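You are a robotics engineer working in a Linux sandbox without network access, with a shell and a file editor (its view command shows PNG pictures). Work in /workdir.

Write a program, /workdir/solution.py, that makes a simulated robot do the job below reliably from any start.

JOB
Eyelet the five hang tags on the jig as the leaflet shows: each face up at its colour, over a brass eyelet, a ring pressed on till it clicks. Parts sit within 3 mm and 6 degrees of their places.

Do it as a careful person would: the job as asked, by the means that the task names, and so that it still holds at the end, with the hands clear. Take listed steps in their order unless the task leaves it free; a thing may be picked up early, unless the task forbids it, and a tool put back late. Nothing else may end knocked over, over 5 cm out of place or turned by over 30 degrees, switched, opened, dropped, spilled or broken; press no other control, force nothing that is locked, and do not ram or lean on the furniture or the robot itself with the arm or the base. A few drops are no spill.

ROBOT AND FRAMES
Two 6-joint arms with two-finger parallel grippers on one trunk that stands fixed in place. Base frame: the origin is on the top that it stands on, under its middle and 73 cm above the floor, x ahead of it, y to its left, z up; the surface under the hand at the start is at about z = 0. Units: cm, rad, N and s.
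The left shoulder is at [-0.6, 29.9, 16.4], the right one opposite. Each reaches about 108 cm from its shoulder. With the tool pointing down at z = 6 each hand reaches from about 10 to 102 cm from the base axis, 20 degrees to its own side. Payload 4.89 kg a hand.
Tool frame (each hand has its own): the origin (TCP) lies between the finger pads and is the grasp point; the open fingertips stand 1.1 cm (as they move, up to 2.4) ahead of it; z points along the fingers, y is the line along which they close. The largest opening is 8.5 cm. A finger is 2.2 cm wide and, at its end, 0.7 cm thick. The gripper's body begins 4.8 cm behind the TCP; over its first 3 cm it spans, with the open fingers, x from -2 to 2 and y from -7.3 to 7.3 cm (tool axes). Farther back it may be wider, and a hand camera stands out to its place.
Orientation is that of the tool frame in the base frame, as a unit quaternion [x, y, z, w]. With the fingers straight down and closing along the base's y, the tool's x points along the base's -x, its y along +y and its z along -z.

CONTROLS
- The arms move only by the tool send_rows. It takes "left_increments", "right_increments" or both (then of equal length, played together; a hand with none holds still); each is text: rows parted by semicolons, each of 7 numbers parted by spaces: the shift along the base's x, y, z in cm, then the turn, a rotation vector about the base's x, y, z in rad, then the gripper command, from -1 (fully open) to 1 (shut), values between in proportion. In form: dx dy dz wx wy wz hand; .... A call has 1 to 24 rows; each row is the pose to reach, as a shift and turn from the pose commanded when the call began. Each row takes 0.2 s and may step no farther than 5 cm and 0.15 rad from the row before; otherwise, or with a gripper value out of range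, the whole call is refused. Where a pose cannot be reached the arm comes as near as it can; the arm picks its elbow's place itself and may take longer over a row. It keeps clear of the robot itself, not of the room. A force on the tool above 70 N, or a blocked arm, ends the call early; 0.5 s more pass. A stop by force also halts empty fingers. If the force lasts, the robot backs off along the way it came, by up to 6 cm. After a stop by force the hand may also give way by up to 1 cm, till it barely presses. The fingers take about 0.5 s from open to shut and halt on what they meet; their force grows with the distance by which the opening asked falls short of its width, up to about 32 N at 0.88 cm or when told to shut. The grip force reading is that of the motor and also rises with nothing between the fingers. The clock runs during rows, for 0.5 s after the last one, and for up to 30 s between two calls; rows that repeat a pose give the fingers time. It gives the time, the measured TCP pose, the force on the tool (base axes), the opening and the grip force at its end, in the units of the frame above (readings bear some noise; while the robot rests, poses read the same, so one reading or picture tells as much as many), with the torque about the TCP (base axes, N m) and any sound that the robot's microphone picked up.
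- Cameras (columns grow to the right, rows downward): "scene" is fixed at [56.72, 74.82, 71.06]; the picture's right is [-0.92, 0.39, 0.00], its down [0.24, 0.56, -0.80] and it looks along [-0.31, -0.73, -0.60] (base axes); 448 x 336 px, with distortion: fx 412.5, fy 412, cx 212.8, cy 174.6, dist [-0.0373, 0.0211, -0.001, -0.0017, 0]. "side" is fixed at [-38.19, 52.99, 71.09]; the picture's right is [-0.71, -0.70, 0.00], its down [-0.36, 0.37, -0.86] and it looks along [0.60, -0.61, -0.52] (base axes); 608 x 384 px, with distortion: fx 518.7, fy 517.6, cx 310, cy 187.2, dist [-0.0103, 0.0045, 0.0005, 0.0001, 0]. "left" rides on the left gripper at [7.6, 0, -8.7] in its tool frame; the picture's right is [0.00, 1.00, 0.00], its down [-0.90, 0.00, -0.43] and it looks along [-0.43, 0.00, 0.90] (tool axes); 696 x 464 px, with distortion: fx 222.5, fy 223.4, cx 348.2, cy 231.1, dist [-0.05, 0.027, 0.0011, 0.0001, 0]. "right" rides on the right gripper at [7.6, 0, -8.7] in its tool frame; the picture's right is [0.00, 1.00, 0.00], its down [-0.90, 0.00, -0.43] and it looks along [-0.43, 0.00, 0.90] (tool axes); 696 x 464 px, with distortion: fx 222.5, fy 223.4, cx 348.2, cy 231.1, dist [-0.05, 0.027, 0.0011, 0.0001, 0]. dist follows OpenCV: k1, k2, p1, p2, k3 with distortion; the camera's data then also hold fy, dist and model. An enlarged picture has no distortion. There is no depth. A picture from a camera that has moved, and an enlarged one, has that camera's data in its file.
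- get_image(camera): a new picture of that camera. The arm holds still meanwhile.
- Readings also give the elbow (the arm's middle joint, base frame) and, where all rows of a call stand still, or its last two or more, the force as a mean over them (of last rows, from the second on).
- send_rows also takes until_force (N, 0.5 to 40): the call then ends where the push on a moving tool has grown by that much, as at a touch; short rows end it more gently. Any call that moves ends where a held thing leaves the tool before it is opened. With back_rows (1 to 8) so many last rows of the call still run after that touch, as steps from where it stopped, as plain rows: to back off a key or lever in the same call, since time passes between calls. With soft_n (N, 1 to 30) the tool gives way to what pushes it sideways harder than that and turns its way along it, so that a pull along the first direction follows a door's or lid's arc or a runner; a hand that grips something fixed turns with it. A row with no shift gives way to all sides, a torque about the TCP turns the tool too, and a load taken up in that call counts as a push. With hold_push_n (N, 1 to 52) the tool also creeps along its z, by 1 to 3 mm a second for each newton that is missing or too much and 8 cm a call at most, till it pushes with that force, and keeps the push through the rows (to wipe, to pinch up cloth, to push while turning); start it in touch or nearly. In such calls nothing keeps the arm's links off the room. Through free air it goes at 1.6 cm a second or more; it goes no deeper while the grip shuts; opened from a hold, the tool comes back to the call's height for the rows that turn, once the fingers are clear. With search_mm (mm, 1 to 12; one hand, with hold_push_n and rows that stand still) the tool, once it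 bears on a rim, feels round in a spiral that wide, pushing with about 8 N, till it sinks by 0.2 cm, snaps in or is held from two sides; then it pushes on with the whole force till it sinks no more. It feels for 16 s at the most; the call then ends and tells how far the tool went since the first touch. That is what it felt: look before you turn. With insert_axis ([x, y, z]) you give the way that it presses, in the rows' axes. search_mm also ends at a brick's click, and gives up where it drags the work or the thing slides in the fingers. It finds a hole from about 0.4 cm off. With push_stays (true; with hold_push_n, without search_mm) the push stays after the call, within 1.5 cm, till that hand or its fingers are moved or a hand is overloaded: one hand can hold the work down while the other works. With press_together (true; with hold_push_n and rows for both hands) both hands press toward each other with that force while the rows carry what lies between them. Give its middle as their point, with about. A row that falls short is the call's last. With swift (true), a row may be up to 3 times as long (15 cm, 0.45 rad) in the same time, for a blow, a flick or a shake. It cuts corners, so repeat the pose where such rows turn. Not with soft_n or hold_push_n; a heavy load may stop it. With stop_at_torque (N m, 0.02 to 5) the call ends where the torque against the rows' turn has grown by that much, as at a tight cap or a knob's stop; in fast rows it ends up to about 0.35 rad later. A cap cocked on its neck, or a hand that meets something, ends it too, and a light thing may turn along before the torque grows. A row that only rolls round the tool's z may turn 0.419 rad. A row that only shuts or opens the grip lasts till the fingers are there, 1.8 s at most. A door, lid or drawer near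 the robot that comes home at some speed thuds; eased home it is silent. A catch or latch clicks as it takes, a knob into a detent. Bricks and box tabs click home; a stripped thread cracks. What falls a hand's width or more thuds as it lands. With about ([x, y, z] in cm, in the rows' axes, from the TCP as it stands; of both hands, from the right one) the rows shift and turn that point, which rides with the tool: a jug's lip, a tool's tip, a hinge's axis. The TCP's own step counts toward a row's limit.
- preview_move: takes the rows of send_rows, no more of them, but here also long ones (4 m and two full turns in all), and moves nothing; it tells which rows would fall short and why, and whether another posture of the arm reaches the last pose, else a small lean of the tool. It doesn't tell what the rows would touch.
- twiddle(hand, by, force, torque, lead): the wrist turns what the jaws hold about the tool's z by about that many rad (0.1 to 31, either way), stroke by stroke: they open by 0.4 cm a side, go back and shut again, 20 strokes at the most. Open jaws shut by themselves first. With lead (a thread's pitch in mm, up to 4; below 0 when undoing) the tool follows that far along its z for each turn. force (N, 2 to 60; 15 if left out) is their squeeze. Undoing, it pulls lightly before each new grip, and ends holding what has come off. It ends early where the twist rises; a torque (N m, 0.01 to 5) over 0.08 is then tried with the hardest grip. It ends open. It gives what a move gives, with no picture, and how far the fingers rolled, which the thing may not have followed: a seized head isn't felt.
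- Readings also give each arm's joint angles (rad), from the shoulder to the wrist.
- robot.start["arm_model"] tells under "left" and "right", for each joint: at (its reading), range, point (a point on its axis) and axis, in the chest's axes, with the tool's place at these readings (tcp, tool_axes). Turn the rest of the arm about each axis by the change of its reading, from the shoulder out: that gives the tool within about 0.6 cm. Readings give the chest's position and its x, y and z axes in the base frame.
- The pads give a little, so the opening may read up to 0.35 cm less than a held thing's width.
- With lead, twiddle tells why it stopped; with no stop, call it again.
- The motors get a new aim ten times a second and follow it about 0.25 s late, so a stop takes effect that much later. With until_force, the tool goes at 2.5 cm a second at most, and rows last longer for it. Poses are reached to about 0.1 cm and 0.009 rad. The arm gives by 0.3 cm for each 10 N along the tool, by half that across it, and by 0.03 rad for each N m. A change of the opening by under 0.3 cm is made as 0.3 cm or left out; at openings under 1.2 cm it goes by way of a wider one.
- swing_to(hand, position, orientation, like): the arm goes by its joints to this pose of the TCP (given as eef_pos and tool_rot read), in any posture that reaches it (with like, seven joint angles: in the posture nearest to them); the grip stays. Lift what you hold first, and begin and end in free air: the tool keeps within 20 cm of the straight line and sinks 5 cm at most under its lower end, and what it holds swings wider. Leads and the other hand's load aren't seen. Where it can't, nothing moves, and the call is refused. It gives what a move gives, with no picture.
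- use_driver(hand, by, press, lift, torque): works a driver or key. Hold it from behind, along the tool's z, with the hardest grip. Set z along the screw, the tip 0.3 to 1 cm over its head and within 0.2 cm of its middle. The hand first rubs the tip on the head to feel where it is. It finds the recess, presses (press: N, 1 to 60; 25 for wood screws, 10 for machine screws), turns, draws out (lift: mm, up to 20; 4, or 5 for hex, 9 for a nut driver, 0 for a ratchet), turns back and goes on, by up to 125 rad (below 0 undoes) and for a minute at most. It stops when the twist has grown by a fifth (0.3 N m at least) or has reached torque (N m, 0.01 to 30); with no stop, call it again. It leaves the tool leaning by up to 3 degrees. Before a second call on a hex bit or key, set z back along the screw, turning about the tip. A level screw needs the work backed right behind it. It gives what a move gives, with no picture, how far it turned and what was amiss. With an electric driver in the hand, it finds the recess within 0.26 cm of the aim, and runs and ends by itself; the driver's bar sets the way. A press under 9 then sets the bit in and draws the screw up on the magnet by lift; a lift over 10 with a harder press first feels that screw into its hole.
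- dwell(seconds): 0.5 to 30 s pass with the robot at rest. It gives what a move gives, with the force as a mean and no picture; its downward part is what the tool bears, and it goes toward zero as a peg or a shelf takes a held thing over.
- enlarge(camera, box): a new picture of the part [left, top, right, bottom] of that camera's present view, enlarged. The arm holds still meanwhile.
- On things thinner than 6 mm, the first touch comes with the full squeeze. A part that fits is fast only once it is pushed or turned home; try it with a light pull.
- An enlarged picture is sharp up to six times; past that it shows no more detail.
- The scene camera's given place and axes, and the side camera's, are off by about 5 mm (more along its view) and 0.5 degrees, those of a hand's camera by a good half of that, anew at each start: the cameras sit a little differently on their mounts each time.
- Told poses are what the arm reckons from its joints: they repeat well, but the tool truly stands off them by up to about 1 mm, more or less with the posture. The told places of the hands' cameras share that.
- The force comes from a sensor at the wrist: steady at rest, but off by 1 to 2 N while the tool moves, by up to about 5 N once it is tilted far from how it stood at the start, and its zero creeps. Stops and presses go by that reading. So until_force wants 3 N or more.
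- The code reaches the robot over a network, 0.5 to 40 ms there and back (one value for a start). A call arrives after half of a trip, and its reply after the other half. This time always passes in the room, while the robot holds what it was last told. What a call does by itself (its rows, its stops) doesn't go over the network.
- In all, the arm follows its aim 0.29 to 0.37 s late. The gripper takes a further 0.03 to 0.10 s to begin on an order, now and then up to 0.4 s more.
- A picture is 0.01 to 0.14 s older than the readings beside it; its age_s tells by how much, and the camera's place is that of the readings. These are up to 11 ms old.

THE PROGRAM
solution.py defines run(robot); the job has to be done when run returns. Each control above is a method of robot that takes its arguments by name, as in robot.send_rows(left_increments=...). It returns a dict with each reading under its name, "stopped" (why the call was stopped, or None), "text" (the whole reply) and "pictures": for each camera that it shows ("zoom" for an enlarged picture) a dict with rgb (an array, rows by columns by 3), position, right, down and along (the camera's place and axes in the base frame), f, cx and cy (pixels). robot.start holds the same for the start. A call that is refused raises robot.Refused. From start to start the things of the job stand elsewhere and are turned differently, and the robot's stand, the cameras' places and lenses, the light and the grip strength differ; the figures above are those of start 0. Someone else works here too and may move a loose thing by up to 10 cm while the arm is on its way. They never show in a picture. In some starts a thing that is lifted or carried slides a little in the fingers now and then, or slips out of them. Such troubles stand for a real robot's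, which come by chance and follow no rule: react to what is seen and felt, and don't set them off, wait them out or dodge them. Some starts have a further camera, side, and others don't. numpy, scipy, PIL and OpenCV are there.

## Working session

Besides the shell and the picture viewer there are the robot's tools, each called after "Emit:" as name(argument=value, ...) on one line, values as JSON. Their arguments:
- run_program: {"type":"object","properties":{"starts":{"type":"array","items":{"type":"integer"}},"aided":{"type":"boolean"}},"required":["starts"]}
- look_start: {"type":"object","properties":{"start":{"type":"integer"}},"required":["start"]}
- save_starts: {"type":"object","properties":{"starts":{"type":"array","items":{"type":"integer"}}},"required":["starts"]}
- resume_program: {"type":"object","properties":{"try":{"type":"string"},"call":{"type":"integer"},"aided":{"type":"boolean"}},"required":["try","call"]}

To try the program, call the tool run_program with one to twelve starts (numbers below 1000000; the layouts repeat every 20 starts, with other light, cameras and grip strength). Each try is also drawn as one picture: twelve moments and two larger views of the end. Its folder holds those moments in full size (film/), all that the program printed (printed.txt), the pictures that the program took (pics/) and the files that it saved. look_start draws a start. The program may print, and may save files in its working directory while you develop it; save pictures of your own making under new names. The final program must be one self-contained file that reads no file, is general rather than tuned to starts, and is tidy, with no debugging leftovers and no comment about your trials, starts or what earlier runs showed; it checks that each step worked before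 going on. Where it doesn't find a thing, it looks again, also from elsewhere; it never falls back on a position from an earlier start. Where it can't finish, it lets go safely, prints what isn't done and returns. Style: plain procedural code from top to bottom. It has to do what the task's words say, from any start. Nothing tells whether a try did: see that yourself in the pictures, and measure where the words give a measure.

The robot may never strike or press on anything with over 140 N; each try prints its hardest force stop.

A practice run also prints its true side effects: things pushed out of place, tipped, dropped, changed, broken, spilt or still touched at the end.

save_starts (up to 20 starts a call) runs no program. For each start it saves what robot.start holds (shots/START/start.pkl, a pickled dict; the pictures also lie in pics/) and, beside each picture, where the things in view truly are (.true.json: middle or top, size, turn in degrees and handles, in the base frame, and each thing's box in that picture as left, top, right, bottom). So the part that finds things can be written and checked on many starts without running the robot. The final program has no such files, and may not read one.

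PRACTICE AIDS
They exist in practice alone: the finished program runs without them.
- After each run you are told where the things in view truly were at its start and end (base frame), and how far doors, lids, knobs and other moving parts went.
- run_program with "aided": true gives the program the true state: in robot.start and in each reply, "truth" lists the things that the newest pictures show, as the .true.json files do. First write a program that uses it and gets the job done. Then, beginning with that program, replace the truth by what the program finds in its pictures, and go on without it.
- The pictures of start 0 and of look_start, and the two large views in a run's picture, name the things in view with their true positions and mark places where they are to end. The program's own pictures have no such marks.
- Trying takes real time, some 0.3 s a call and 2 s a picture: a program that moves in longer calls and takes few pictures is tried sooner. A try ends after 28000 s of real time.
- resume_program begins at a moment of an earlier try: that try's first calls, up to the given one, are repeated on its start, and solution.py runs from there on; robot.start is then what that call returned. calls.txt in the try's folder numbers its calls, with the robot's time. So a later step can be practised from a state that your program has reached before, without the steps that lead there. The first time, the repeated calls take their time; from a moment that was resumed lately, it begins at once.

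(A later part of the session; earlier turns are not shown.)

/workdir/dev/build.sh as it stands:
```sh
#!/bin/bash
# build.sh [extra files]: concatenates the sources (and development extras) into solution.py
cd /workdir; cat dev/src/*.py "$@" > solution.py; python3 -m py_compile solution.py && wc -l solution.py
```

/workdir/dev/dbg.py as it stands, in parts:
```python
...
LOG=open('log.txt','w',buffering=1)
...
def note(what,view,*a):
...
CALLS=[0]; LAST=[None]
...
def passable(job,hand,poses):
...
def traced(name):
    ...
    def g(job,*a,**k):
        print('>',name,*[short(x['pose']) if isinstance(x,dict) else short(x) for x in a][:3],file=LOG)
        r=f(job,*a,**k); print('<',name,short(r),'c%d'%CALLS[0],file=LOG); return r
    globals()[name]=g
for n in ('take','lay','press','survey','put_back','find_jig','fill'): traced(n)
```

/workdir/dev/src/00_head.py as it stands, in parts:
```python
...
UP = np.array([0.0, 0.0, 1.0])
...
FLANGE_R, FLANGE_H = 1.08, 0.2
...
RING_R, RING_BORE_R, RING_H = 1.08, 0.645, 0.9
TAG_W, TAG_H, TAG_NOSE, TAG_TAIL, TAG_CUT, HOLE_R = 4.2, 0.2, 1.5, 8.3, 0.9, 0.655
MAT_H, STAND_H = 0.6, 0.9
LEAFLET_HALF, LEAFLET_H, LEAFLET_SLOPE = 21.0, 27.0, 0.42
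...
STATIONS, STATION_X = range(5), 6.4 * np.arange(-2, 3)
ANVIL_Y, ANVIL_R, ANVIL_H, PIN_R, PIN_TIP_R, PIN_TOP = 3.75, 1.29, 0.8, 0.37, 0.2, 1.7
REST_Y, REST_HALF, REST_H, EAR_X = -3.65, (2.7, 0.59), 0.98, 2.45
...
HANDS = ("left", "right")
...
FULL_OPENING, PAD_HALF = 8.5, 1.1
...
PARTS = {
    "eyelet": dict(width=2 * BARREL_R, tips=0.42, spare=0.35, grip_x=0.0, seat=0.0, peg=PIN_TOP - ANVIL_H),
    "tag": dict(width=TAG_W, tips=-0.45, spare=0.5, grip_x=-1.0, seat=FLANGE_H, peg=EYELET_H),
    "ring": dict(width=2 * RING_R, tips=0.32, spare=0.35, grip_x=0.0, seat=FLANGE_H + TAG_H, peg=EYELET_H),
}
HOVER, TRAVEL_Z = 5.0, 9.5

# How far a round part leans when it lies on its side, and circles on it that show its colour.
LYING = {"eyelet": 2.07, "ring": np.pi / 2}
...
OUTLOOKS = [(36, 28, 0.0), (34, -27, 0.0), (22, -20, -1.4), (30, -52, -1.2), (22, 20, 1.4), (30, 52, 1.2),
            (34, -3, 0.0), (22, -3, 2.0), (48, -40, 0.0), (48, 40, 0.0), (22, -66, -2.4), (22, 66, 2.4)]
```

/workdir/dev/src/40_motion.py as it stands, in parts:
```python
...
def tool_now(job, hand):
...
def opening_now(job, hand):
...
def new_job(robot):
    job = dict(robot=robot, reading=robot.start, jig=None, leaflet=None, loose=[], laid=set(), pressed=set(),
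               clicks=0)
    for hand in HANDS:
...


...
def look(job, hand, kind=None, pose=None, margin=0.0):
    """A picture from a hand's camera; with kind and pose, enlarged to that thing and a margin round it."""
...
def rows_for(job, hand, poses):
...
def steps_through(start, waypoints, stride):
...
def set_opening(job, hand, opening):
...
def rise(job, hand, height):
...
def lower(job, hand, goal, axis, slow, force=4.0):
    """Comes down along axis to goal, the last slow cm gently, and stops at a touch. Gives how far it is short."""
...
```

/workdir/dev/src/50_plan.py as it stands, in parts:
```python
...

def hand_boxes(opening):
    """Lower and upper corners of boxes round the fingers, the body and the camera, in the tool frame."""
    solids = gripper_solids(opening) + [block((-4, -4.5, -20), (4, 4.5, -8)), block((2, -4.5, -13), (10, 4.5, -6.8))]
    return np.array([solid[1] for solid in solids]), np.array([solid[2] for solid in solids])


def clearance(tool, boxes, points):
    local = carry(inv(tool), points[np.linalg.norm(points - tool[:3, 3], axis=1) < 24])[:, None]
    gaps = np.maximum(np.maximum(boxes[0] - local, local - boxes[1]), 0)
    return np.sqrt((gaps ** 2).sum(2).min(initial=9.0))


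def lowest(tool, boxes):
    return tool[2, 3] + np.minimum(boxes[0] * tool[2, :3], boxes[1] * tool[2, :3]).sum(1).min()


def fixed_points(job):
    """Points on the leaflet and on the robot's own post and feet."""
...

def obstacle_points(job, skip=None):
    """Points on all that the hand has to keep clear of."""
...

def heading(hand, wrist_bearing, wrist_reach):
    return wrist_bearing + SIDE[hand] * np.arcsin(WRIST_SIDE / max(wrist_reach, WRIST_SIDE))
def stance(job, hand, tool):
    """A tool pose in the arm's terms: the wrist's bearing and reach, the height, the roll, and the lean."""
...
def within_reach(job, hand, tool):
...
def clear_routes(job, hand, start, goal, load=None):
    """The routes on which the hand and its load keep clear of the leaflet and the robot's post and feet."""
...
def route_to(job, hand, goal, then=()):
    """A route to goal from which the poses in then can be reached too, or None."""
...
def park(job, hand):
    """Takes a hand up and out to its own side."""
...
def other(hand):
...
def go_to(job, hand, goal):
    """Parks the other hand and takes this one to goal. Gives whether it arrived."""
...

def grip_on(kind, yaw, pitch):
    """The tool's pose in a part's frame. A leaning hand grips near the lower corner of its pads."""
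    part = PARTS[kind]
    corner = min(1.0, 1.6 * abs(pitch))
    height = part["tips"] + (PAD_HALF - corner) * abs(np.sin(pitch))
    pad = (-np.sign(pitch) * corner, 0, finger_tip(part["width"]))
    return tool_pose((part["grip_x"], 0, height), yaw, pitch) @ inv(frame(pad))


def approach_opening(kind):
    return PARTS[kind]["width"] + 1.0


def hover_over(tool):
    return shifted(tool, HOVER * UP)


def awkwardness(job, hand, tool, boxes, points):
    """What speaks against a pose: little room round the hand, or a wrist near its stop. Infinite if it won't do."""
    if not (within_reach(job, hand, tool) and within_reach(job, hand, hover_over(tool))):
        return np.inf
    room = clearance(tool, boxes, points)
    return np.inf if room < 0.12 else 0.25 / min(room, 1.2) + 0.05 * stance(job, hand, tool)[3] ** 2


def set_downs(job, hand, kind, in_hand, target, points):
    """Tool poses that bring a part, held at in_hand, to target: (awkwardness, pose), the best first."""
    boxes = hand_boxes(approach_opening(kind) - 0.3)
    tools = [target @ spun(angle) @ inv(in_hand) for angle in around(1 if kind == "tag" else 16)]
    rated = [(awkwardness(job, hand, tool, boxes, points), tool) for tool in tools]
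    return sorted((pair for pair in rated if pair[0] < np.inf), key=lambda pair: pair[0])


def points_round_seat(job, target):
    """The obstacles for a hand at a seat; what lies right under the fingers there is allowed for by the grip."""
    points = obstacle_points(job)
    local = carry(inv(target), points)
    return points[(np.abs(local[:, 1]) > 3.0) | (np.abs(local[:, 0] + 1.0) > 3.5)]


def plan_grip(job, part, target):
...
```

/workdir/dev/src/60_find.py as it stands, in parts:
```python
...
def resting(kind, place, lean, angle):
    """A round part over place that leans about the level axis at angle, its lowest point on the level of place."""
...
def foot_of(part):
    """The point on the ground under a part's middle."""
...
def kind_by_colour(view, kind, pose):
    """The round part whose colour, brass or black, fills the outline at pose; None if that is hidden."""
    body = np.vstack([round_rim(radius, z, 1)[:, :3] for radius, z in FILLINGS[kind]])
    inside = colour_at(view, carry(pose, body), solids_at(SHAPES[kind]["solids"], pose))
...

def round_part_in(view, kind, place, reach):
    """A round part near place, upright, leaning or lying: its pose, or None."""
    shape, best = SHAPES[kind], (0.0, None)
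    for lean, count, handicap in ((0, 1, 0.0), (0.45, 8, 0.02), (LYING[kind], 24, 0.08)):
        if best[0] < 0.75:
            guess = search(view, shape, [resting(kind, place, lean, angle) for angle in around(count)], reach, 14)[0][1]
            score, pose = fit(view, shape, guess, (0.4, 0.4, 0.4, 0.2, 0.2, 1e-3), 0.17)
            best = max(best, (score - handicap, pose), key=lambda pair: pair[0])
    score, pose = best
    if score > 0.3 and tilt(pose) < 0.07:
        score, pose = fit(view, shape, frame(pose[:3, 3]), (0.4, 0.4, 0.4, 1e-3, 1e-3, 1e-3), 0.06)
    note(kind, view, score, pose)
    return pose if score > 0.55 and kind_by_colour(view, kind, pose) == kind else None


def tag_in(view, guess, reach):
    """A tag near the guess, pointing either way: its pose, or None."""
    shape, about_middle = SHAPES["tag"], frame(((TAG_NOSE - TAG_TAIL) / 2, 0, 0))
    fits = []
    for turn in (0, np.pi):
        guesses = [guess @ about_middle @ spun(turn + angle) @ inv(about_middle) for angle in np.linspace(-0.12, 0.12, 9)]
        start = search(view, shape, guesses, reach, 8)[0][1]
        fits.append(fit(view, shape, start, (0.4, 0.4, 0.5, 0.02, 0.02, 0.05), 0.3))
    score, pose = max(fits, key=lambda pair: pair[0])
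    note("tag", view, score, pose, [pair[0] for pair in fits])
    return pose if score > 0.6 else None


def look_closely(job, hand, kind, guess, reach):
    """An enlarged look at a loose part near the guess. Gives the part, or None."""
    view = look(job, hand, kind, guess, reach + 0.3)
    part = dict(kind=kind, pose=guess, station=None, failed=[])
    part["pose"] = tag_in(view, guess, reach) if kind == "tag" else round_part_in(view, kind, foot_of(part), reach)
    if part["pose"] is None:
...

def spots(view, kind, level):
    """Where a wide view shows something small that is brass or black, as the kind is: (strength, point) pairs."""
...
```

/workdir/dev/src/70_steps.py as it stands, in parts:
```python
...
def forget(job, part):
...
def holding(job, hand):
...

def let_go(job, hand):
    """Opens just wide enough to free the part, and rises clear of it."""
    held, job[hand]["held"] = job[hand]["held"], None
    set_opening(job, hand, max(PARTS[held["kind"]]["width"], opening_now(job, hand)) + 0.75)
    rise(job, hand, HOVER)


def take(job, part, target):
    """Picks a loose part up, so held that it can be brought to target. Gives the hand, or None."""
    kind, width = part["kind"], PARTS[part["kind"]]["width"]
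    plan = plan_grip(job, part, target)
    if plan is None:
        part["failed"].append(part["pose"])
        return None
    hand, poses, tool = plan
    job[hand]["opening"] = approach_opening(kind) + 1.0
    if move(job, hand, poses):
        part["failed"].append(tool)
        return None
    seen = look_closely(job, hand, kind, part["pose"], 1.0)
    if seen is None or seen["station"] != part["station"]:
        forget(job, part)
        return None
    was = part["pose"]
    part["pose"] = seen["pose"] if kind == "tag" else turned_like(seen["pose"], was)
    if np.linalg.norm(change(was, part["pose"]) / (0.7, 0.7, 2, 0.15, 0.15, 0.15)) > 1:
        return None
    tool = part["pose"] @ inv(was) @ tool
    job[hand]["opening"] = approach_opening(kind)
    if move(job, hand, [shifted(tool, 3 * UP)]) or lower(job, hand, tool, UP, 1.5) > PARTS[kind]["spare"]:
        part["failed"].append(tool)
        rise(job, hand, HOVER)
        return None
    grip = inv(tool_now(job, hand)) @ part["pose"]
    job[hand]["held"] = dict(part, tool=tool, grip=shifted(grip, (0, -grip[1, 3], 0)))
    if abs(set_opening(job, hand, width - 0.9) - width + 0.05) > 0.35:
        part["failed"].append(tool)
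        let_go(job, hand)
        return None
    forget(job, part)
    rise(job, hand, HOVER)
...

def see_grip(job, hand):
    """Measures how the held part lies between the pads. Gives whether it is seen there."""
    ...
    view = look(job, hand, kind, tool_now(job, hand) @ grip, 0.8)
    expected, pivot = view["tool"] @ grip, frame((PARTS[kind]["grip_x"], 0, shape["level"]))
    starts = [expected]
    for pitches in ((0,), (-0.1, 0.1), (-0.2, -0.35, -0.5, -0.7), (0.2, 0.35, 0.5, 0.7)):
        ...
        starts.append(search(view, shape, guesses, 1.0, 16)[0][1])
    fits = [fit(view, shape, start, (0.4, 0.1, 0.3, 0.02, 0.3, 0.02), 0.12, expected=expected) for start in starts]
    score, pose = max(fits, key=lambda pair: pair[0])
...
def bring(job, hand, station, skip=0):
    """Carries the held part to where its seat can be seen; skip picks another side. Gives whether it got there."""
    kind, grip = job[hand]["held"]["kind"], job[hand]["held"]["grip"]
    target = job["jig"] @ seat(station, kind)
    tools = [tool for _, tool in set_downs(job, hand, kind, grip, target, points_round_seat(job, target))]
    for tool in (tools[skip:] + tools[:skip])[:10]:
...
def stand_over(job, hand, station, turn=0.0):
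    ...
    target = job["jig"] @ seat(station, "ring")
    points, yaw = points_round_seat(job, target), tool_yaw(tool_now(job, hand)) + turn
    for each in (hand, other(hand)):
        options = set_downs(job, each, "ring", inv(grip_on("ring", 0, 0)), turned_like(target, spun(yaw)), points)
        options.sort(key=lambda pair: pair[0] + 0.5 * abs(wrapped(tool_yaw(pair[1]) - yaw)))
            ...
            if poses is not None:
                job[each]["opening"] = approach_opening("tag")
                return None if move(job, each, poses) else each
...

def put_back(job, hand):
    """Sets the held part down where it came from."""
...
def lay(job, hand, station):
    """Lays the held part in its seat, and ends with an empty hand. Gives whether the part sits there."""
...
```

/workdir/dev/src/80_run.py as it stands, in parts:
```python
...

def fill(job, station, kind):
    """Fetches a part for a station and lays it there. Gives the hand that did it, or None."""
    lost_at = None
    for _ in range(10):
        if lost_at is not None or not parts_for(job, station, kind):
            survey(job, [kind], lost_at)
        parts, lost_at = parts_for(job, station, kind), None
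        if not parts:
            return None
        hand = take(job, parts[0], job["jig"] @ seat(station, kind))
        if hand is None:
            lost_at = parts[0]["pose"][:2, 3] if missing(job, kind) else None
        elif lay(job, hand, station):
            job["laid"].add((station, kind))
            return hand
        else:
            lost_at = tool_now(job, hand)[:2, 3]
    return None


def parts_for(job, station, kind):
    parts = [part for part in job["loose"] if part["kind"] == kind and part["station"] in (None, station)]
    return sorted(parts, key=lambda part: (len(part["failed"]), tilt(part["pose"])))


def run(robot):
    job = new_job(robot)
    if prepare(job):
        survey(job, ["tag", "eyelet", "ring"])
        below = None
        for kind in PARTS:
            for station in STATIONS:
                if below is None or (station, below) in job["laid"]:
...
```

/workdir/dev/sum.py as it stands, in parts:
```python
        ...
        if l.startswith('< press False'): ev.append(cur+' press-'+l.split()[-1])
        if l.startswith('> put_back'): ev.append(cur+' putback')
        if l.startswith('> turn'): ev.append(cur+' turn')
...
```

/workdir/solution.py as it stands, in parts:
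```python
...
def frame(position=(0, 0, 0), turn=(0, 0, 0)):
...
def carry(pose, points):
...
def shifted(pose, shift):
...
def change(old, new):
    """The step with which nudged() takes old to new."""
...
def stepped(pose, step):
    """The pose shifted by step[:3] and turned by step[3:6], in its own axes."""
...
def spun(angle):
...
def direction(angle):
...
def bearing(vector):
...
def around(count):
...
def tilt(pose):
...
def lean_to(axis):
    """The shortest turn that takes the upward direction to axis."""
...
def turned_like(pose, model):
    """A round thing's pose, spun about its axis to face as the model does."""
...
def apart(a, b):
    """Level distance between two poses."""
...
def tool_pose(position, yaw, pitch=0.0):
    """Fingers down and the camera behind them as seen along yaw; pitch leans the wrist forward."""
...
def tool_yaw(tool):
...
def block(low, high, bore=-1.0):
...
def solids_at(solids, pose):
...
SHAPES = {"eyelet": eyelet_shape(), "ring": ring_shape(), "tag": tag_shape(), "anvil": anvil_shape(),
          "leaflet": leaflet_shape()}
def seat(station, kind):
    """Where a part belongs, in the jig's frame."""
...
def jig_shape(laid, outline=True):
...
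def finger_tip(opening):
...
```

```bash
cd /workdir; cp -r dev/src dev/src_v1; python3 - <<'E'
def sub(p,a,b,new):
    s=open(p).read(); i=s.index(a); j=s.index(b,i) if b else len(s)
    open(p,'w').write(s[:i]+new+s[j:])
def rep(p,a,new):
    s=open(p).read(); assert s.count(a)==1,(p,a,s.count(a)); open(p,'w').write(s.replace(a,new))

p='dev/src/00_head.py'
rep(p,'"tag": dict(width=TAG_W, tips=-0.45, spare=0.5,','"tag": dict(width=TAG_W, tips=-0.45, spare=0.7,')
sub(p,'# How far a round part leans','FILLINGS','''# Round parts: how they may come to rest (lean, directions tried, handicap), the height of their widest place,
# and circles on them that show their colour.
LEANS = {"eyelet": ((0, 1, 0), (0.45, 8, 0.02), (2.07, 24, 0.06), (1.1, 16, 0.08), (np.pi, 1, 0.1)),
         "ring": ((0, 1, 0), (0.45, 8, 0.02), (np.pi / 2, 24, 0.08), (1.0, 16, 0.08))}
WAIST = {"eyelet": FLANGE_H / 2, "ring": RING_H / 2}
''')

p='dev/src/40_motion.py'
rep(p,'loose=[], laid=set(), pressed=set(),\n               clicks=0)','loose=[], homes=[], laid=set(),\n               pressed=set(), clicks=0)')

p='dev/src/50_plan.py'
sub(p,'def hand_boxes','def lowest','''def hand_boxes(opening):
    """Lower and upper corners of boxes round the fingers, the body, the camera and the wrist, in the tool frame."""
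    solids = gripper_solids(opening) + [block((-4, -4.5, -20), (4, 4.5, -8)), block((2, -4.5, -13), (10, 4.5, -6.8)),
                                        block((-6, -6, -31), (6, 6, -18))]
    return np.array([solid[1] for solid in solids]), np.array([solid[2] for solid in solids])


def clearance(tool, boxes, points):
    local = carry(inv(tool), points)
    local = local[((local > boxes[0].min(0) - 3) & (local < boxes[1].max(0) + 3)).all(1)][:, None]
    gaps = np.maximum(np.maximum(boxes[0] - local, local - boxes[1]), 0)
    return np.sqrt((gaps ** 2).sum(2).min(initial=9.0))


''')
sub(p,'def obstacle_points','def heading','''def obstacle_points(job, skip=None, target=None):
    """Points on all that the hand has to keep clear of; at a target on the jig, the grip allows for what is there."""
    tops = [(x + dx, y, PIN_TOP) for x in STATION_X for dx, y in ((0, ANVIL_Y), (EAR_X, REST_Y), (-EAR_X, REST_Y))]
    on_jig = carry(job["jig"], np.vstack([jig_shape(job["laid"])["rims"][:, :3], tops]))
    if target is not None:
        on_jig = on_jig[(np.abs(carry(inv(target), on_jig)[:, :2] + (1.0, 0)) > (3.5, 3.0)).any(1)]
    loose = [carry(part["pose"], SHAPES[part["kind"]]["rims"][::2, :3]) for part in job["loose"] if part is not skip]
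    return np.vstack([fixed_points(job), on_jig, *loose])


''')
sub(p,'def grip_on',None,'''def grip_on(kind, yaw, pitch):
    """The tool's pose in a part's frame. A leaning hand grips near the lower corner of its pads."""
    part = PARTS[kind]
    corner = min(1.0, 1.6 * abs(pitch))
    height = part["tips"] + (PAD_HALF - corner) * abs(np.sin(pitch))
    pad = (-np.sign(pitch) * corner, 0, finger_tip(part["width"]))
    return tool_pose((part["grip_x"], 0, height), yaw, pitch) @ inv(frame(pad))


def plain_grips(part):
    """Ways to take a part by its sides: the tool's pose, the part's pose in the tool's frame, the width, a cost."""
    kind, pose, width = part["kind"], part["pose"], PARTS[part["kind"]]["width"]
    boxes, ground = hand_boxes(width + 1.0), foot_of(part)[2] + min(0.1, PARTS[kind]["tips"] - 0.7 * (kind == "tag"))
    # The hand follows only half of a tag's sideways slant, so that the lower finger still gets down beside it.
    slant = np.arcsin(pose[2, 1]) / 2 if kind == "tag" else 0.0
    base = stepped(pose, (0, 0, -abs(slant) * width / 2, -slant, 0, 0))
    for yaw in around(2 if kind == "tag" else 16):
        offsets = [(-1.5, 0, 0), (-3.0, 0, 0)] if kind == "tag" else [0.6 * direction(yaw), -0.6 * direction(yaw)]
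        pitches = (0, 0.15, -0.15, 0.3, -0.3, 0.45, -0.45, 0.6, -0.6)
        for pitch, offset in [(pitch, (0, 0, 0)) for pitch in pitches] + [(0, offset) for offset in offsets]:
            tool = base @ shifted(grip_on(kind, yaw, pitch), offset)
            if lowest(tool, boxes) > ground:
                cost = 2.5 * abs(pitch) + 0.6 * np.sqrt(np.linalg.norm(offset))
                yield dict(kind=kind, tool=tool, grip=inv(tool) @ pose, width=width, cost=cost)


def righting_grips(part):
    """Ways to take an overturned round part by its widest place and to turn it up by leaning the hand over.

    Here grip is the frame that has to be set level. From a lean under 1.2 rad the part rights itself.
    """
    kind, pose = part["kind"], part["pose"]
    waist, body = carry(pose, (0, 0, WAIST[kind])), carry(pose, SHAPES[kind]["rims"][:, :3])
    pad, lean, toward = frame((0, 0, finger_tip(2 * RING_R) - 0.3)), tilt(pose), bearing(pose[:3, 2])
    for turn in around(16):
        yaw, sense = toward + turn, -np.sign(np.cos(turn))
        across = (body - waist) @ direction(yaw + np.pi / 2)
        middle = waist + (across.max() + across.min()) / 2 * direction(yaw + np.pi / 2)
        turnable = abs(np.sin(turn)) < 0.1 or lean > 2.9
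        for back in (0.65, 0.45, 0.25, 0.0) if turnable else (0.0,):
            swing = min(lean, back + 0.7) * turnable
            tool = tool_pose(middle, yaw, -sense * back) @ inv(pad)
            level = pad @ inv(tool_pose(RING_R * UP, 0, sense * (swing - back)))
            yield dict(kind=kind, tool=tool, grip=level, width=np.ptp(across), cost=4.0 * (1.35 - swing))


def hover_over(tool):
    return shifted(tool, HOVER * UP)


def awkwardness(job, hand, tool, boxes, points):
    """What speaks against a pose: little room round the hand, or a wrist near its stop. Infinite if it won't do."""
    if not (within_reach(job, hand, tool) and within_reach(job, hand, hover_over(tool))):
        return np.inf
    room = clearance(tool, boxes, points)
    return np.inf if room < 0.12 else 0.25 / min(room, 1.2) + 0.05 * stance(job, hand, tool)[3] ** 2


def set_downs(job, hand, load, target, points):
    """Tool poses that bring a load to target: (awkwardness, pose), the best first."""
    boxes = hand_boxes(load["width"] + 0.7)
    tools = [target @ spun(angle) @ inv(load["grip"]) for angle in around(1 if load["kind"] == "tag" else 16)]
    rated = [(awkwardness(job, hand, tool, boxes, points), tool) for tool in tools]
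    return sorted((pair for pair in rated if pair[0] < np.inf), key=lambda pair: pair[0])


def plan_grip(job, part, grips, target):
    """A hand, a route and one of the grips with which the part can be taken and then brought to target, or None."""
    points, end_points = obstacle_points(job, skip=part), obstacle_points(job, part, target)
    near_hand = "left" if part["pose"][1, 3] > 0 else "right"
    options = []
    for grip in grips:
        tool, boxes = grip["tool"], hand_boxes(grip["width"] + 1.0)
        cost = grip["cost"] + 0.5 * np.linalg.norm(lean_to(-tool[:3, 2]))
        cost += sum(3.0 for failed in part["failed"] if np.linalg.norm(change(failed, tool)[3:]) < 0.6)
        options += [(cost + awkwardness(job, hand, tool, boxes, points) + 1.5 * (hand != near_hand), hand, grip)
                    for hand in HANDS]
    tries = dict.fromkeys(HANDS, 0)
    for cost, hand, grip in sorted(options, key=lambda option: option[0]):
        ends = set_downs(job, hand, grip, target, end_points) if tries[hand] < 14 and cost < np.inf else []
        if not ends:
            continue
        tries[hand] += 1
        park(job, other(hand))
        poses = route_to(job, hand, hover_over(grip["tool"]), [grip["tool"]])
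        onward = (way + [end] for _, end in ends[:3]
                  for way in clear_routes(job, hand, hover_over(grip["tool"]), hover_over(end), grip))
        if poses is not None and any(passable(job, hand, poses + way) for way in onward):
            return hand, poses, grip
    return None


def free_places(job, part):
    """Where a part can be set aside, the best first: a tag where it was found, others among the round parts."""
    if part["kind"] == "tag":
        return [home["pose"] for home in job["homes"] if home["station"] == part["station"]]
    homes = [foot_of(home) for home in job["homes"] if home["kind"] != "tag"]
    places = [(a + b) / 2 for index, a in enumerate(homes) for b in homes[index:]]
    points = obstacle_points(job, skip=part)
    room = [min(5.0, np.linalg.norm((points - place)[:, :2], axis=1).min()) for place in places]
    order = np.argsort([0.03 * np.linalg.norm(place - (30, 0, 0)) for place in places] - np.array(room))
    return [frame((*places[index][:2], MAT_H)) for index in order[:6]]
''')

p='dev/src/60_find.py'
sub(p,'def round_part_in','def look_closely','''def round_part_in(view, kind, place, reach):
    """A round part near place, upright, leaning or overturned: its pose, or None."""
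    shape, best = SHAPES[kind], (0.0, None)
    for lean, count, handicap in LEANS[kind]:
        if best[0] < 0.75:
            guess = search(view, shape, [resting(kind, place, lean, angle) for angle in around(count)], reach, 14)[0][1]
            score, pose = fit(view, shape, guess, (0.4, 0.4, 0.4, 0.2, 0.2, 1e-3), 0.17)
            best = max(best, (score - handicap, pose), key=lambda pair: pair[0])
    score, pose = best
    if score > 0.3 and tilt(pose) < 0.07:
        score, pose = fit(view, shape, frame(pose[:3, 3]), (0.4, 0.4, 0.4, 1e-3, 1e-3, 1e-3), 0.06)
    note(kind, view, score, pose)
    if score < 0.55 or kind_by_colour(view, kind, pose) != kind:
        return None
    # A ring is alike either way up.
    return stepped(pose, (0, 0, RING_H, np.pi, 0, 0)) if kind == "ring" and pose[2, 2] < 0 else pose


def tag_in(view, guess, reach):
    """A tag near the guess, pointing either way, level or aslant: its pose, or None."""
    shape, best = SHAPES["tag"], (0.0, None)
    level, back = frame(middle_of("tag", guess), (0, 0, bearing(guess[:3, 0]))), frame(-middle_of("tag", np.eye(4)))
    for slant in [(roll, pitch, 0) for pitch in (0, 0.3, -0.3) for roll in (0, 0.35, -0.35, 0.7, -0.7)]:
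        for turn in (0, np.pi):
            if best[0] < 0.85:
                guesses = [level @ spun(turn + angle) @ frame(turn=slant) @ back for angle in np.linspace(-.12, .12, 7)]
                start = search(view, shape, guesses, reach, 5)[0][1]
                best = max(best, fit(view, shape, start, (0.4, 0.4, 0.5, 0.2, 0.1, 0.05), 0.4), key=lambda pair: pair[0])
    note("tag", view, *best)
    return best[1] if best[0] > 0.7 else None


''')
sub(p,'def spots',None,'''def spots(view, kind, masks):
    """Where a wide view shows something small that is brass or black, as the kind is: (strength, point) pairs."""
    scale, eye = 4, view["camera"][:3, 3]
    centre = np.r_[(eye[:2] + view["tool"][:2, 3]) / 2, MAT_H + 0.3]
    image, points, valid = plan_view(view, centre, 42 * scale, scale)
    tone = np.log(np.maximum(image, 0) + 12)
    sign = (tone[..., :2].mean(2) - tone[..., 2] if kind == "eyelet" else -tone.mean(2)).astype(np.float32)
    wide = cv2.getStructuringElement(cv2.MORPH_ELLIPSE, (4 * scale + 1,) * 2)
    masked = cv2.dilate(hidden(points.reshape(-1, 3), eye, masks).reshape(sign.shape).astype(np.uint8), None) > 0
    small = cv2.GaussianBlur(cv2.morphologyEx(sign, cv2.MORPH_TOPHAT, wide) * ~masked, (0, 0), 0.6 * scale)
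    peaks = (small == cv2.dilate(small, wide)) & (cv2.erode(valid.astype(np.uint8), wide) > 0) & (small > 0.15)
    return list(zip(small[peaks], points[peaks]))


def known_parts(job):
    """The kind and pose of each part that is accounted for."""
    return ([(part["kind"], part["pose"]) for part in job["loose"]]
            + [(kind, job["jig"] @ seat(station, kind)) for station, kind in job["laid"]])


def is_known(job, kind, pose, eye):
    """Whether a known part of this kind lies just there, as seen from the eye."""
    sight = middle_of(kind, pose) - eye
    for each, known in known_parts(job):
        off = np.linalg.norm(np.cross(middle_of(each, known) - eye, sight / np.linalg.norm(sight)))
        if each == kind and off < 1.3 and (kind != "tag" or abs(known[:3, 0] @ pose[:3, 1]) < 0.2):
            return True
    return False


def round_suspects(job, view, kind, jig_too):
    """Rated poses at which a wide view may show a round part, on the table or else on top of the jig."""
    eye, jig = view["camera"][:3, 3], solids_at(jig_shape(job["laid"])["solids"], job["jig"])
    masks = solids_at([block((0, -LEAFLET_HALF - 1, -1), (20, LEAFLET_HALF + 1, 3))], job["leaflet"])
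    masks += [] if jig_too else jig
    for each, pose in known_parts(job):
        if each != "tag" or not jig_too:
            masks += solids_at([block(*solid[1:3]) for solid in SHAPES[each]["solids"][:1]], pose)
    levels = np.arange(job["jig"][2, 3] + 1.5, MAT_H, -0.1)
    for strength, point in spots(view, kind, masks):
        ray = eye + np.outer((levels - eye[2]) / (point[2] - eye[2]), point - eye)
        ground = ray[np.argmax(np.r_[hidden(ray, eye, jig)[:-1], True])]
        place = ground + (ground - eye) * 0.4 / (ground[2] - eye[2]) - 0.4 * UP
        score, pose = search(view, SHAPES[kind], [frame(place)], 0.8, 7)[0]
        yield 1.5 * score * min(1.0, strength / 0.3), pose


def tag_suspects(job, view, jig_too):
    """Rated poses at which a wide view may show a tag, low over the table or else on top of the jig."""
    shape, eye = SHAPES["tag"], view["camera"][:3, 3]
    for level in (MAT_H + STAND_H, job["jig"][2, 3] + 1.5)[:1 + jig_too]:
        guesses = [frame((*eye[:2], level), (0, 0, angle)) for angle in around(72)]
        for _, guess in search(view, shape, guesses, 26, 3, count=20):
            yield fit(view, shape, guess, (0.5, 0.5, 0.6, 0.15, 0.1, 0.1), 0.6)


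def suspects(job, view, kind, jig_too):
    """Poses at which a wide view may show a loose part of this kind, the likeliest first."""
    rated = list(tag_suspects(job, view, jig_too) if kind == "tag" else round_suspects(job, view, kind, jig_too))
    rated.sort(key=lambda pair: -pair[0])
    note("suspects", view, kind, [(round(score, 2), pose[:3, 3]) for score, pose in rated])
    return [pose for score, pose in rated if score > 0.45 and apart(pose, view["camera"]) < 30]


def middle_of(kind, pose):
    return carry(pose, ((TAG_NOSE - TAG_TAIL) / 2 if kind == "tag" else 0, 0, SHAPES[kind]["level"]))


def missing(job, kind):
    """How many parts of a kind are neither on the jig nor known to lie where they can be taken."""
    doubtful = sum(part["kind"] == kind and len(part["failed"]) > 2 for part in job["loose"])
    return len(STATIONS) - sum(each == kind for each, _ in known_parts(job)) + doubtful


def survey(job, kinds, near=None):
    """Looks over the table, from one place after another, till all parts of these kinds are accounted for."""
    outlooks = OUTLOOKS
    if near is not None:
        outlooks = [(*near, yaw) for yaw in (0.0, 2.0, -2.0)] + sorted(OUTLOOKS, key=lambda at: np.hypot(*at[:2] - near))
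    for x, y, yaw in outlooks:
        wanted = [kind for kind in kinds if missing(job, kind) > 0]
        hand = "left" if y > 0 else "right"
        job[hand]["opening"] = FULL_OPENING
        if not (wanted and go_to(job, hand, tool_pose((x, y, 22 if near is None else 17), yaw))):
            continue
        view = look(job, hand)
        eye = view["camera"][:3, 3]
        for kind in wanted:
            tried = []
            for guess in suspects(job, view, kind, near is not None):
                fresh = all(np.linalg.norm(middle_of(kind, guess) - place) > 1.5 for place in tried)
                if missing(job, kind) > 0 and len(tried) < 8 and fresh and not is_known(job, kind, guess, eye):
                    tried.append(middle_of(kind, guess))
                    part = look_closely(job, hand, kind, guess, 1.0)
                    if part is not None and not is_known(job, kind, part["pose"], eye):
                        job["loose"].insert(0, part)
''')

p='dev/src/70_steps.py'
sub(p,'def let_go','def see_grip','''def let_go(job, hand):
    """Opens just wide enough to free the part, and rises clear of it."""
    held, job[hand]["held"] = job[hand]["held"], None
    set_opening(job, hand, max(held["width"], opening_now(job, hand)) + 0.75)
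    rise(job, hand, HOVER)


def take(job, part, grips, target):
    """Picks a loose part up by one of the grips, so that it can be brought to target. Gives the hand, or None."""
    kind, plan = part["kind"], plan_grip(job, part, grips, target)
    if plan is None:
        part["failed"].append(part["pose"])
        return None
    hand, poses, grip = plan
    tool, width = grip["tool"], grip["width"]
    job[hand]["opening"] = width + 2.0
    if move(job, hand, poses):
        part["failed"].append(tool)
        return None
    seen = look_closely(job, hand, kind, part["pose"], 1.0)
    if seen is None or seen["station"] != part["station"]:
        forget(job, part)
        return None
    was = part["pose"]
    part["pose"] = seen["pose"] if kind == "tag" else turned_like(seen["pose"], was)
    if np.linalg.norm(change(was, part["pose"]) / (0.7, 0.7, 2, 0.15, 0.15, 0.15)) > 1:
        return None
    tool = part["pose"] @ inv(was) @ tool
    job[hand]["opening"] = width + 1.0
    if move(job, hand, [shifted(tool, 3 * UP)]) or lower(job, hand, tool, UP, 1.5) > PARTS[kind]["spare"]:
        part["failed"].append(tool)
        rise(job, hand, HOVER)
        return None
    in_hand = inv(tool_now(job, hand)) @ tool @ grip["grip"]
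    job[hand]["held"] = dict(part, width=width, grip=shifted(in_hand, (0, -in_hand[1, 3], 0)))
    if abs(set_opening(job, hand, max(0.0, width - 0.9)) - width + 0.05) > 0.4:
        part["failed"].append(tool)
        let_go(job, hand)
        return None
    forget(job, part)
    rise(job, hand, HOVER)
    return hand


''')
rep(p,'''    expected, pivot = view["tool"] @ grip, frame((PARTS[kind]["grip_x"], 0, shape["level"]))
    starts = [expected]''','''    expected, pivot = view["tool"] @ grip, frame(carry(inv(grip), (0, 0, finger_tip(held["width"]) - 0.5)))
    starts, spread = [expected], (0.4, 0.1, 0.3, 0.15 if kind == "tag" else 0.02, 0.3, 0.02)''')
rep(p,'fit(view, shape, start, (0.4, 0.1, 0.3, 0.02, 0.3, 0.02), 0.12, expected=expected)','fit(view, shape, start, spread, 0.15, expected=expected)')
rep(p,'''    kind, grip = job[hand]["held"]["kind"], job[hand]["held"]["grip"]
    target = job["jig"] @ seat(station, kind)
    tools = [tool for _, tool in set_downs(job, hand, kind, grip, target, points_round_seat(job, target))]''',
'''    target = job["jig"] @ seat(station, job[hand]["held"]["kind"])
    tools = [tool for _, tool in set_downs(job, hand, job[hand]["held"], target, obstacle_points(job, target=target))]''')
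rep(p,'''    points, yaw = points_round_seat(job, target), tool_yaw(tool_now(job, hand)) + turn
''','''    points, yaw = obstacle_points(job, target=target), tool_yaw(tool_now(job, hand)) + turn
    as_if = dict(kind="ring", grip=inv(grip_on("ring", 0, 0)), width=2 * RING_R)
''')
rep(p,'set_downs(job, each, "ring", inv(grip_on("ring", 0, 0)), turned_like','set_downs(job, each, as_if, turned_like')
rep(p,'job[each]["opening"] = approach_opening("tag")','job[each]["opening"] = 5.2')
sub(p,'def put_back','def lay','''def set_aside(job, hand):
    """Sets the held part down in a free place, or else where the hand is."""
    held, points = job[hand]["held"], obstacle_points(job)
    tools = (tool for place in free_places(job, held) for _, tool in set_downs(job, hand, held, place, points)[:5])
    for tool in tools:
        poses = route_to(job, hand, hover_over(tool), [tool])
        if poses is not None:
            move(job, hand, poses)
            break
    if holding(job, hand):
        lower(job, hand, shifted(job[hand]["aim"], -carry(job[hand]["aim"] @ held["grip"], 0.3 * UP)[2] * UP), UP, 2.6)
    let_go(job, hand)


''')
rep(p,'put_back(job, hand)','set_aside(job, hand)')

p='dev/src/80_run.py'
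sub(p,'def fill','def run','''def fill(job, station, kind):
    """Fetches a part for a station and lays it there. Gives the hand that did it, or None."""
    lost_at = None
    for _ in range(16):
        if lost_at is not None or not parts_for(job, station, kind):
            survey(job, [kind], lost_at)
        parts = parts_for(job, station, kind)
        if not parts:
            return None
        part, target = parts[0], job["jig"] @ seat(station, kind)
        if kind != "tag" and tilt(part["pose"]) > 0.7:
            places = free_places(job, part)
            hand = take(job, part, righting_grips(part), places[len(part["failed"]) % len(places)])
            if hand is not None:
                set_aside(job, hand)
        else:
            hand = take(job, part, plain_grips(part), target)
            if hand is not None and lay(job, hand, station):
                job["laid"].add((station, kind))
                return hand
        last_seen = part["pose"] if hand is None else tool_now(job, hand)
        lost_at = last_seen[:2, 3] if missing(job, kind) > 0 else None
    return None


def parts_for(job, station, kind):
    """The loose parts that would do: the one found last comes first, as it may lie in the way."""
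    parts = [part for part in job["loose"] if part["kind"] == kind and part["station"] in (None, station)]
    return sorted(parts, key=lambda part: len(part["failed"]))


''')
rep(p,'''        below = None
''','''        job["homes"] = [dict(part) for part in job["loose"]]
        below = None
''')
p='dev/dbg.py'
rep(p,"'put_back'","'set_aside'")
rep(p,"for x in a][:3]","for x in a if not hasattr(x,'__next__')][:3]")
E
cat > dev/drop.py <<'E'


# ---- practice only: drops parts on purpose
import random
DROP=dict(on=False,count={})
_bring=bring
def bring(job,hand,station,skip=0):
    key=(station,job[hand]['held']['kind']); n=DROP['count'].get(key,0); DROP['count'][key]=n+1
    if 'rng' not in DROP: DROP['rng']=random.Random(int(1e4*job['jig'][0,3]))
    DROP['on']=n==0 and DROP['rng'].random()<DROP_P.get(key[1],0)
    r=_bring(job,hand,station,skip); DROP['on']=False
    return r
_move=move
def move(job,hand,waypoints,**o):
    if not DROP['on']: return _move(job,hand,waypoints,**o)
    DROP['on']=False
    poses=steps_through(job[hand]['aim'],waypoints,3.5)
    k=DROP['rng'].randint(1,max(1,min(len(poses)-2,18)))
    poses=poses[:k+3]
    name=hand+'_increments'; rows=rows_for(job,hand,poses)[name].split(';')
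    g=float(np.clip(1-2*(job[hand]['held']['width']+1.5)/FULL_OPENING,-1,1))
    rows=[r if i<k else ' '.join(r.split()[:6]+['%.3f'%g]) for i,r in enumerate(rows)]
    r=job['reading']=job['robot'].send_rows(**{name:';'.join(rows)})
    job[hand]['aim']=tool_now(job,hand)
    print('   c%d t%.1f DROPPED row %d'%(CALLS[0],r['t'],k),np.round(poses[min(k,len(poses)-1)][:3,3],1),r.get('heard'),'left the tool',file=LOG)
    set_opening(job,hand,job[hand]['opening'])
    return 'dropped'
DROP_P=dict(eyelet=1,tag=1,ring=1)
E
sed -i "s/> put_back'): ev.append(cur+' putback')/> set_aside'): ev.append(cur+' aside')/" dev/sum.py
bash dev/build.sh dev/dbg.py dev/drop.py; python3 -m pyflakes solution.py 2>/dev/null | head; grep -n 'approach_opening\|points_round_seat\|LYING\|known_near\|known_solids' dev/src/*.py
```

```text
1574 solution.py
```

Emit:
run_program(starts=[6,7,8])

```text
start 6: the program crashed; ended at 29 s after 24 calls; force stops 0; side effects: none; picture: runs/013_start6/film.png
truly, at the start (base frame, cm): eyelet jig middle [24.6, -1.0, 2.3], turned -90.0 degrees; brass eyelet middle [15.4, -22.5, 1.1], turned 86.0 degrees; red hang tag middle [23.8, 28.2, 1.6], turned -87.0 degrees; brass eyelet middle [3.7, -22.2, 0.6], turned 167.0 degrees; yellow hang tag middle [36.8, 21.0, 1.6], turned -92.0 degrees; brass eyelet middle [16.3, -34.6, 1.2], turned 119.0 degrees; green hang tag middle [23.8, 35.4, 1.6], turned -88.0 degrees; brass eyelet middle [26.3, -22.5, 1.2], turned -90.0 degrees; blue hang tag middle [23.8, 21.0, 1.6], turned -93.0 degrees; brass eyelet middle [26.3, -28.0, 1.2], turned -90.0 degrees; white hang tag middle [36.8, 28.2, 1.6], turned -89.0 degrees; black snap ring middle [32.3, -22.5, 1.1], turned -90.0 degrees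; black snap ring middle [31.4, -28.8, 1.1], turned -73.0 degrees; black snap ring middle [31.8, -37.6, 1.1], turned -10.0 degrees; black snap ring middle [40.4, -20.5, 1.1], turned -123.0 degrees; black snap ring middle [38.1, -31.6, 1.1], turned 170.0 degrees
truly, at the end (base frame, cm): eyelet jig middle [24.6, -1.0, 2.3], turned -90.0 degrees; brass eyelet middle [15.4, -22.5, 1.1], turned 86.0 degrees; red hang tag middle [23.8, 28.2, 1.6], turned -87.0 degrees; brass eyelet middle [3.7, -22.2, 0.6], turned 167.0 degrees; yellow hang tag middle [36.8, 21.0, 1.6], turned -92.0 degrees; brass eyelet middle [16.3, -34.6, 1.2], turned 119.0 degrees; green hang tag middle [23.8, 35.4, 1.6], turned -88.0 degrees; brass eyelet middle [26.3, -22.5, 1.2], turned -90.0 degrees; blue hang tag middle [23.8, 21.0, 1.6], turned -93.0 degrees; brass eyelet middle [26.3, -28.0, 1.2], turned -90.0 degrees; white hang tag middle [36.8, 28.2, 1.6], turned -89.0 degrees; black snap ring middle [32.3, -22.5, 1.1], turned -90.0 degrees; black snap ring middle [31.4, -28.8, 1.1], turned -73.0 degrees; black snap ring middle [31.8, -37.6, 1.1], turned -10.0 degrees; black snap ring middle [40.4, -20.5, 1.1], turned -123.0 degrees; black snap ring middle [38.1, -31.6, 1.1], turned 170.0 degrees
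Traceback (most recent call last):
  File "solution.py", line 1477, in run
    if prepare(job):
       ~~~~~~~^^^^^
  File "solution.py", line 1441, in prepare
    return all(any(find_jig(job, hand) and calibrate(job, hand) for _ in range(3)) for hand in HANDS)
  File "solution.py", line 1441, in <genexpr>
    return all(any(find_jig(job, hand) and calibrate(job, hand) for _ in range(3)) for hand in HANDS)
               ~~~^^^^^^^^^^^^^^^^^^^^^^^^^^^^^^^^^^^^^^^^^^^^^^^^^^^^^^^^^^^^^^^^
  File "solution.py", line 1441, in <genexpr>
    return all(any(find_jig(job, hand) and calibrate(job, hand) for _ in range(3)) for hand in HANDS)
                                           ~~~~~~~~~^^^^^^^^^^^
  File "solution.py", line 932, in calibrate
    height = feel_plate(job, hand) if len(sightings) >= 3 else None
             ~~~~~~~~~~^^^^^^^^^^^
  File "solution.py", line 913, in feel_plate
    short = lower(job, hand, goal, UP, 2.4)
  File "solution.py", line 608, in lower
    if (tool_now(job, hand)[:3, 3] - above[:3, 3]) @ axis < 0.1 or not move(job, hand, [above], 1.0, until_force=6.0):
                                                                       ~~~~^^^^^^^^^^^^^^^^^^^^^^^^^^^^^^^^^^^^^^^^^^
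TypeError: move() takes 3 positional arguments but 4 were given

start 7: the program crashed; ended at 29 s after 24 calls; force stops 0; side effects: none; picture: runs/013_start7/film.png
truly, at the start (base frame, cm): eyelet jig middle [24.3, -8.4, 2.1], turned 174.0 degrees; brass eyelet middle [10.4, -19.5, 0.6], turned -89.0 degrees; red hang tag middle [23.8, 28.2, 1.6], turned -87.0 degrees; brass eyelet middle [8.8, -29.5, 0.6], turned 117.0 degrees; yellow hang tag middle [36.8, 21.0, 1.6], turned -92.0 degrees; brass eyelet middle [4.6, -29.6, 0.6], turned 92.0 degrees; green hang tag middle [23.8, 35.4, 1.6], turned -88.0 degrees; brass eyelet middle [26.3, -22.5, 1.2], turned -90.0 degrees; blue hang tag middle [23.8, 21.0, 1.6], turned -93.0 degrees; brass eyelet middle [26.3, -28.0, 1.2], turned -90.0 degrees; white hang tag middle [36.8, 28.2, 1.6], turned -89.0 degrees; black snap ring middle [30.4, -22.5, 1.1], turned 150.0 degrees; black snap ring middle [31.0, -29.1, 1.1], turned 125.0 degrees; black snap ring middle [32.0, -35.9, 1.1], turned 91.0 degrees; black snap ring middle [40.7, -20.5, 1.1], turned 33.0 degrees; black snap ring middle [36.7, -27.0, 1.1], turned 86.0 degrees
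truly, at the end (base frame, cm): eyelet jig middle [24.3, -8.4, 2.1], turned 174.0 degrees; brass eyelet middle [10.4, -19.5, 0.6], turned -89.0 degrees; red hang tag middle [23.8, 28.2, 1.6], turned -87.0 degrees; brass eyelet middle [8.8, -29.5, 0.6], turned 117.0 degrees; yellow hang tag middle [36.8, 21.0, 1.6], turned -92.0 degrees; brass eyelet middle [4.6, -29.6, 0.6], turned 92.0 degrees; green hang tag middle [23.8, 35.4, 1.6], turned -88.0 degrees; brass eyelet middle [26.3, -22.5, 1.2], turned -90.0 degrees; blue hang tag middle [23.8, 21.0, 1.6], turned -93.0 degrees; brass eyelet middle [26.3, -28.0, 1.2], turned -90.0 degrees; white hang tag middle [36.8, 28.2, 1.6], turned -89.0 degrees; black snap ring middle [30.4, -22.5, 1.1], turned 150.0 degrees; black snap ring middle [31.0, -29.1, 1.1], turned 125.0 degrees; black snap ring middle [32.0, -35.9, 1.1], turned 91.0 degrees; black snap ring middle [40.7, -20.5, 1.1], turned 33.0 degrees; black snap ring middle [36.7, -27.0, 1.1], turned 86.0 degrees
Traceback (most recent call last):
  File "solution.py", line 1477, in run
    if prepare(job):
       ~~~~~~~^^^^^
  File "solution.py", line 1441, in prepare
    return all(any(find_jig(job, hand) and calibrate(job, hand) for _ in range(3)) for hand in HANDS)
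  File "solution.py", line 1441, in <genexpr>
    return all(any(find_jig(job, hand) and calibrate(job, hand) for _ in range(3)) for hand in HANDS)
               ~~~^^^^^^^^^^^^^^^^^^^^^^^^^^^^^^^^^^^^^^^^^^^^^^^^^^^^^^^^^^^^^^^^
  File "solution.py", line 1441, in <genexpr>
    return all(any(find_jig(job, hand) and calibrate(job, hand) for _ in range(3)) for hand in HANDS)
                                           ~~~~~~~~~^^^^^^^^^^^
  File "solution.py", line 932, in calibrate
    height = feel_plate(job, hand) if len(sightings) >= 3 else None
             ~~~~~~~~~~^^^^^^^^^^^
  File "solution.py", line 913, in feel_plate
    short = lower(job, hand, goal, UP, 2.4)
  File "solution.py", line 608, in lower
    if (tool_now(job, hand)[:3, 3] - above[:3, 3]) @ axis < 0.1 or not move(job, hand, [above], 1.0, until_force=6.0):
                                                                       ~~~~^^^^^^^^^^^^^^^^^^^^^^^^^^^^^^^^^^^^^^^^^^
TypeError: move() takes 3 positional arguments but 4 were given

start 8: the program crashed; ended at 28 s after 24 calls; force stops 0; side effects: none; picture: runs/013_start8/film.png
truly, at the start (base frame, cm): eyelet jig middle [24.6, -1.0, 2.3], turned -90.0 degrees; brass eyelet middle [16.0, -21.5, 1.2], turned -46.0 degrees; red hang tag middle [23.8, 28.2, 1.6], turned -87.0 degrees; brass eyelet middle [4.2, -20.6, 0.6], turned -17.0 degrees; yellow hang tag middle [36.8, 21.0, 1.6], turned -92.0 degrees; brass eyelet middle [14.8, -32.2, 0.9], turned -86.0 degrees; green hang tag middle [23.8, 35.4, 1.6], turned -88.0 degrees; brass eyelet middle [26.3, -22.5, 1.2], turned -90.0 degrees; blue hang tag middle [23.8, 21.0, 1.6], turned -93.0 degrees; brass eyelet middle [26.3, -28.0, 1.2], turned -90.0 degrees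; white hang tag middle [36.8, 28.2, 1.6], turned -89.0 degrees; black snap ring middle [32.3, -22.5, 1.1], turned -90.0 degrees; black snap ring middle [32.3, -28.0, 1.1], turned -90.0 degrees; black snap ring middle [27.9, -36.8, 1.1], turned -28.0 degrees; black snap ring middle [41.4, -19.6, 1.1], turned -46.0 degrees; black snap ring middle [37.8, -30.3, 1.1], turned -76.0 degrees
truly, at the end (base frame, cm): eyelet jig middle [24.6, -1.0, 2.3], turned -90.0 degrees; brass eyelet middle [16.0, -21.5, 1.2], turned -46.0 degrees; red hang tag middle [23.8, 28.2, 1.6], turned -87.0 degrees; brass eyelet middle [4.2, -20.6, 0.6], turned -17.0 degrees; yellow hang tag middle [36.8, 21.0, 1.6], turned -92.0 degrees; brass eyelet middle [14.8, -32.2, 0.9], turned -86.0 degrees; green hang tag middle [23.8, 35.4, 1.6], turned -88.0 degrees; brass eyelet middle [26.3, -22.5, 1.2], turned -90.0 degrees; blue hang tag middle [23.8, 21.0, 1.6], turned -93.0 degrees; brass eyelet middle [26.3, -28.0, 1.2], turned -90.0 degrees; white hang tag middle [36.8, 28.2, 1.6], turned -89.0 degrees; black snap ring middle [32.3, -22.5, 1.1], turned -90.0 degrees; black snap ring middle [32.3, -28.0, 1.1], turned -90.0 degrees; black snap ring middle [27.9, -36.8, 1.1], turned -28.0 degrees; black snap ring middle [41.4, -19.6, 1.1], turned -46.0 degrees; black snap ring middle [37.8, -30.3, 1.1], turned -76.0 degrees
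Traceback (most recent call last):
  File "solution.py", line 1477, in run
    if prepare(job):
       ~~~~~~~^^^^^
  File "solution.py", line 1441, in prepare
    return all(any(find_jig(job, hand) and calibrate(job, hand) for _ in range(3)) for hand in HANDS)
  File "solution.py", line 1441, in <genexpr>
    return all(any(find_jig(job, hand) and calibrate(job, hand) for _ in range(3)) for hand in HANDS)
               ~~~^^^^^^^^^^^^^^^^^^^^^^^^^^^^^^^^^^^^^^^^^^^^^^^^^^^^^^^^^^^^^^^^
  File "solution.py", line 1441, in <genexpr>
    return all(any(find_jig(job, hand) and calibrate(job, hand) for _ in range(3)) for hand in HANDS)
                                           ~~~~~~~~~^^^^^^^^^^^
  File "solution.py", line 932, in calibrate
    height = feel_plate(job, hand) if len(sightings) >= 3 else None
             ~~~~~~~~~~^^^^^^^^^^^
  File "solution.py", line 913, in feel_plate
    short = lower(job, hand, goal, UP, 2.4)
  File "solution.py", line 608, in lower
    if (tool_now(job, hand)[:3, 3] - above[:3, 3]) @ axis < 0.1 or not move(job, hand, [above], 1.0, until_force=6.0):
                                                                       ~~~~^^^^^^^^^^^^^^^^^^^^^^^^^^^^^^^^^^^^^^^^^^
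TypeError: move() takes 3 positional arguments but 4 were given
```

```bash
cd /workdir; sed -i 's/def move(job,hand,waypoints,\*\*o):/def move(job,hand,waypoints,*a,**o):/; s/return _move(job,hand,waypoints,\*\*o)/return _move(job,hand,waypoints,*a,**o)/' dev/drop.py; bash dev/build.sh dev/dbg.py dev/drop.py
```

```text
1574 solution.py
```

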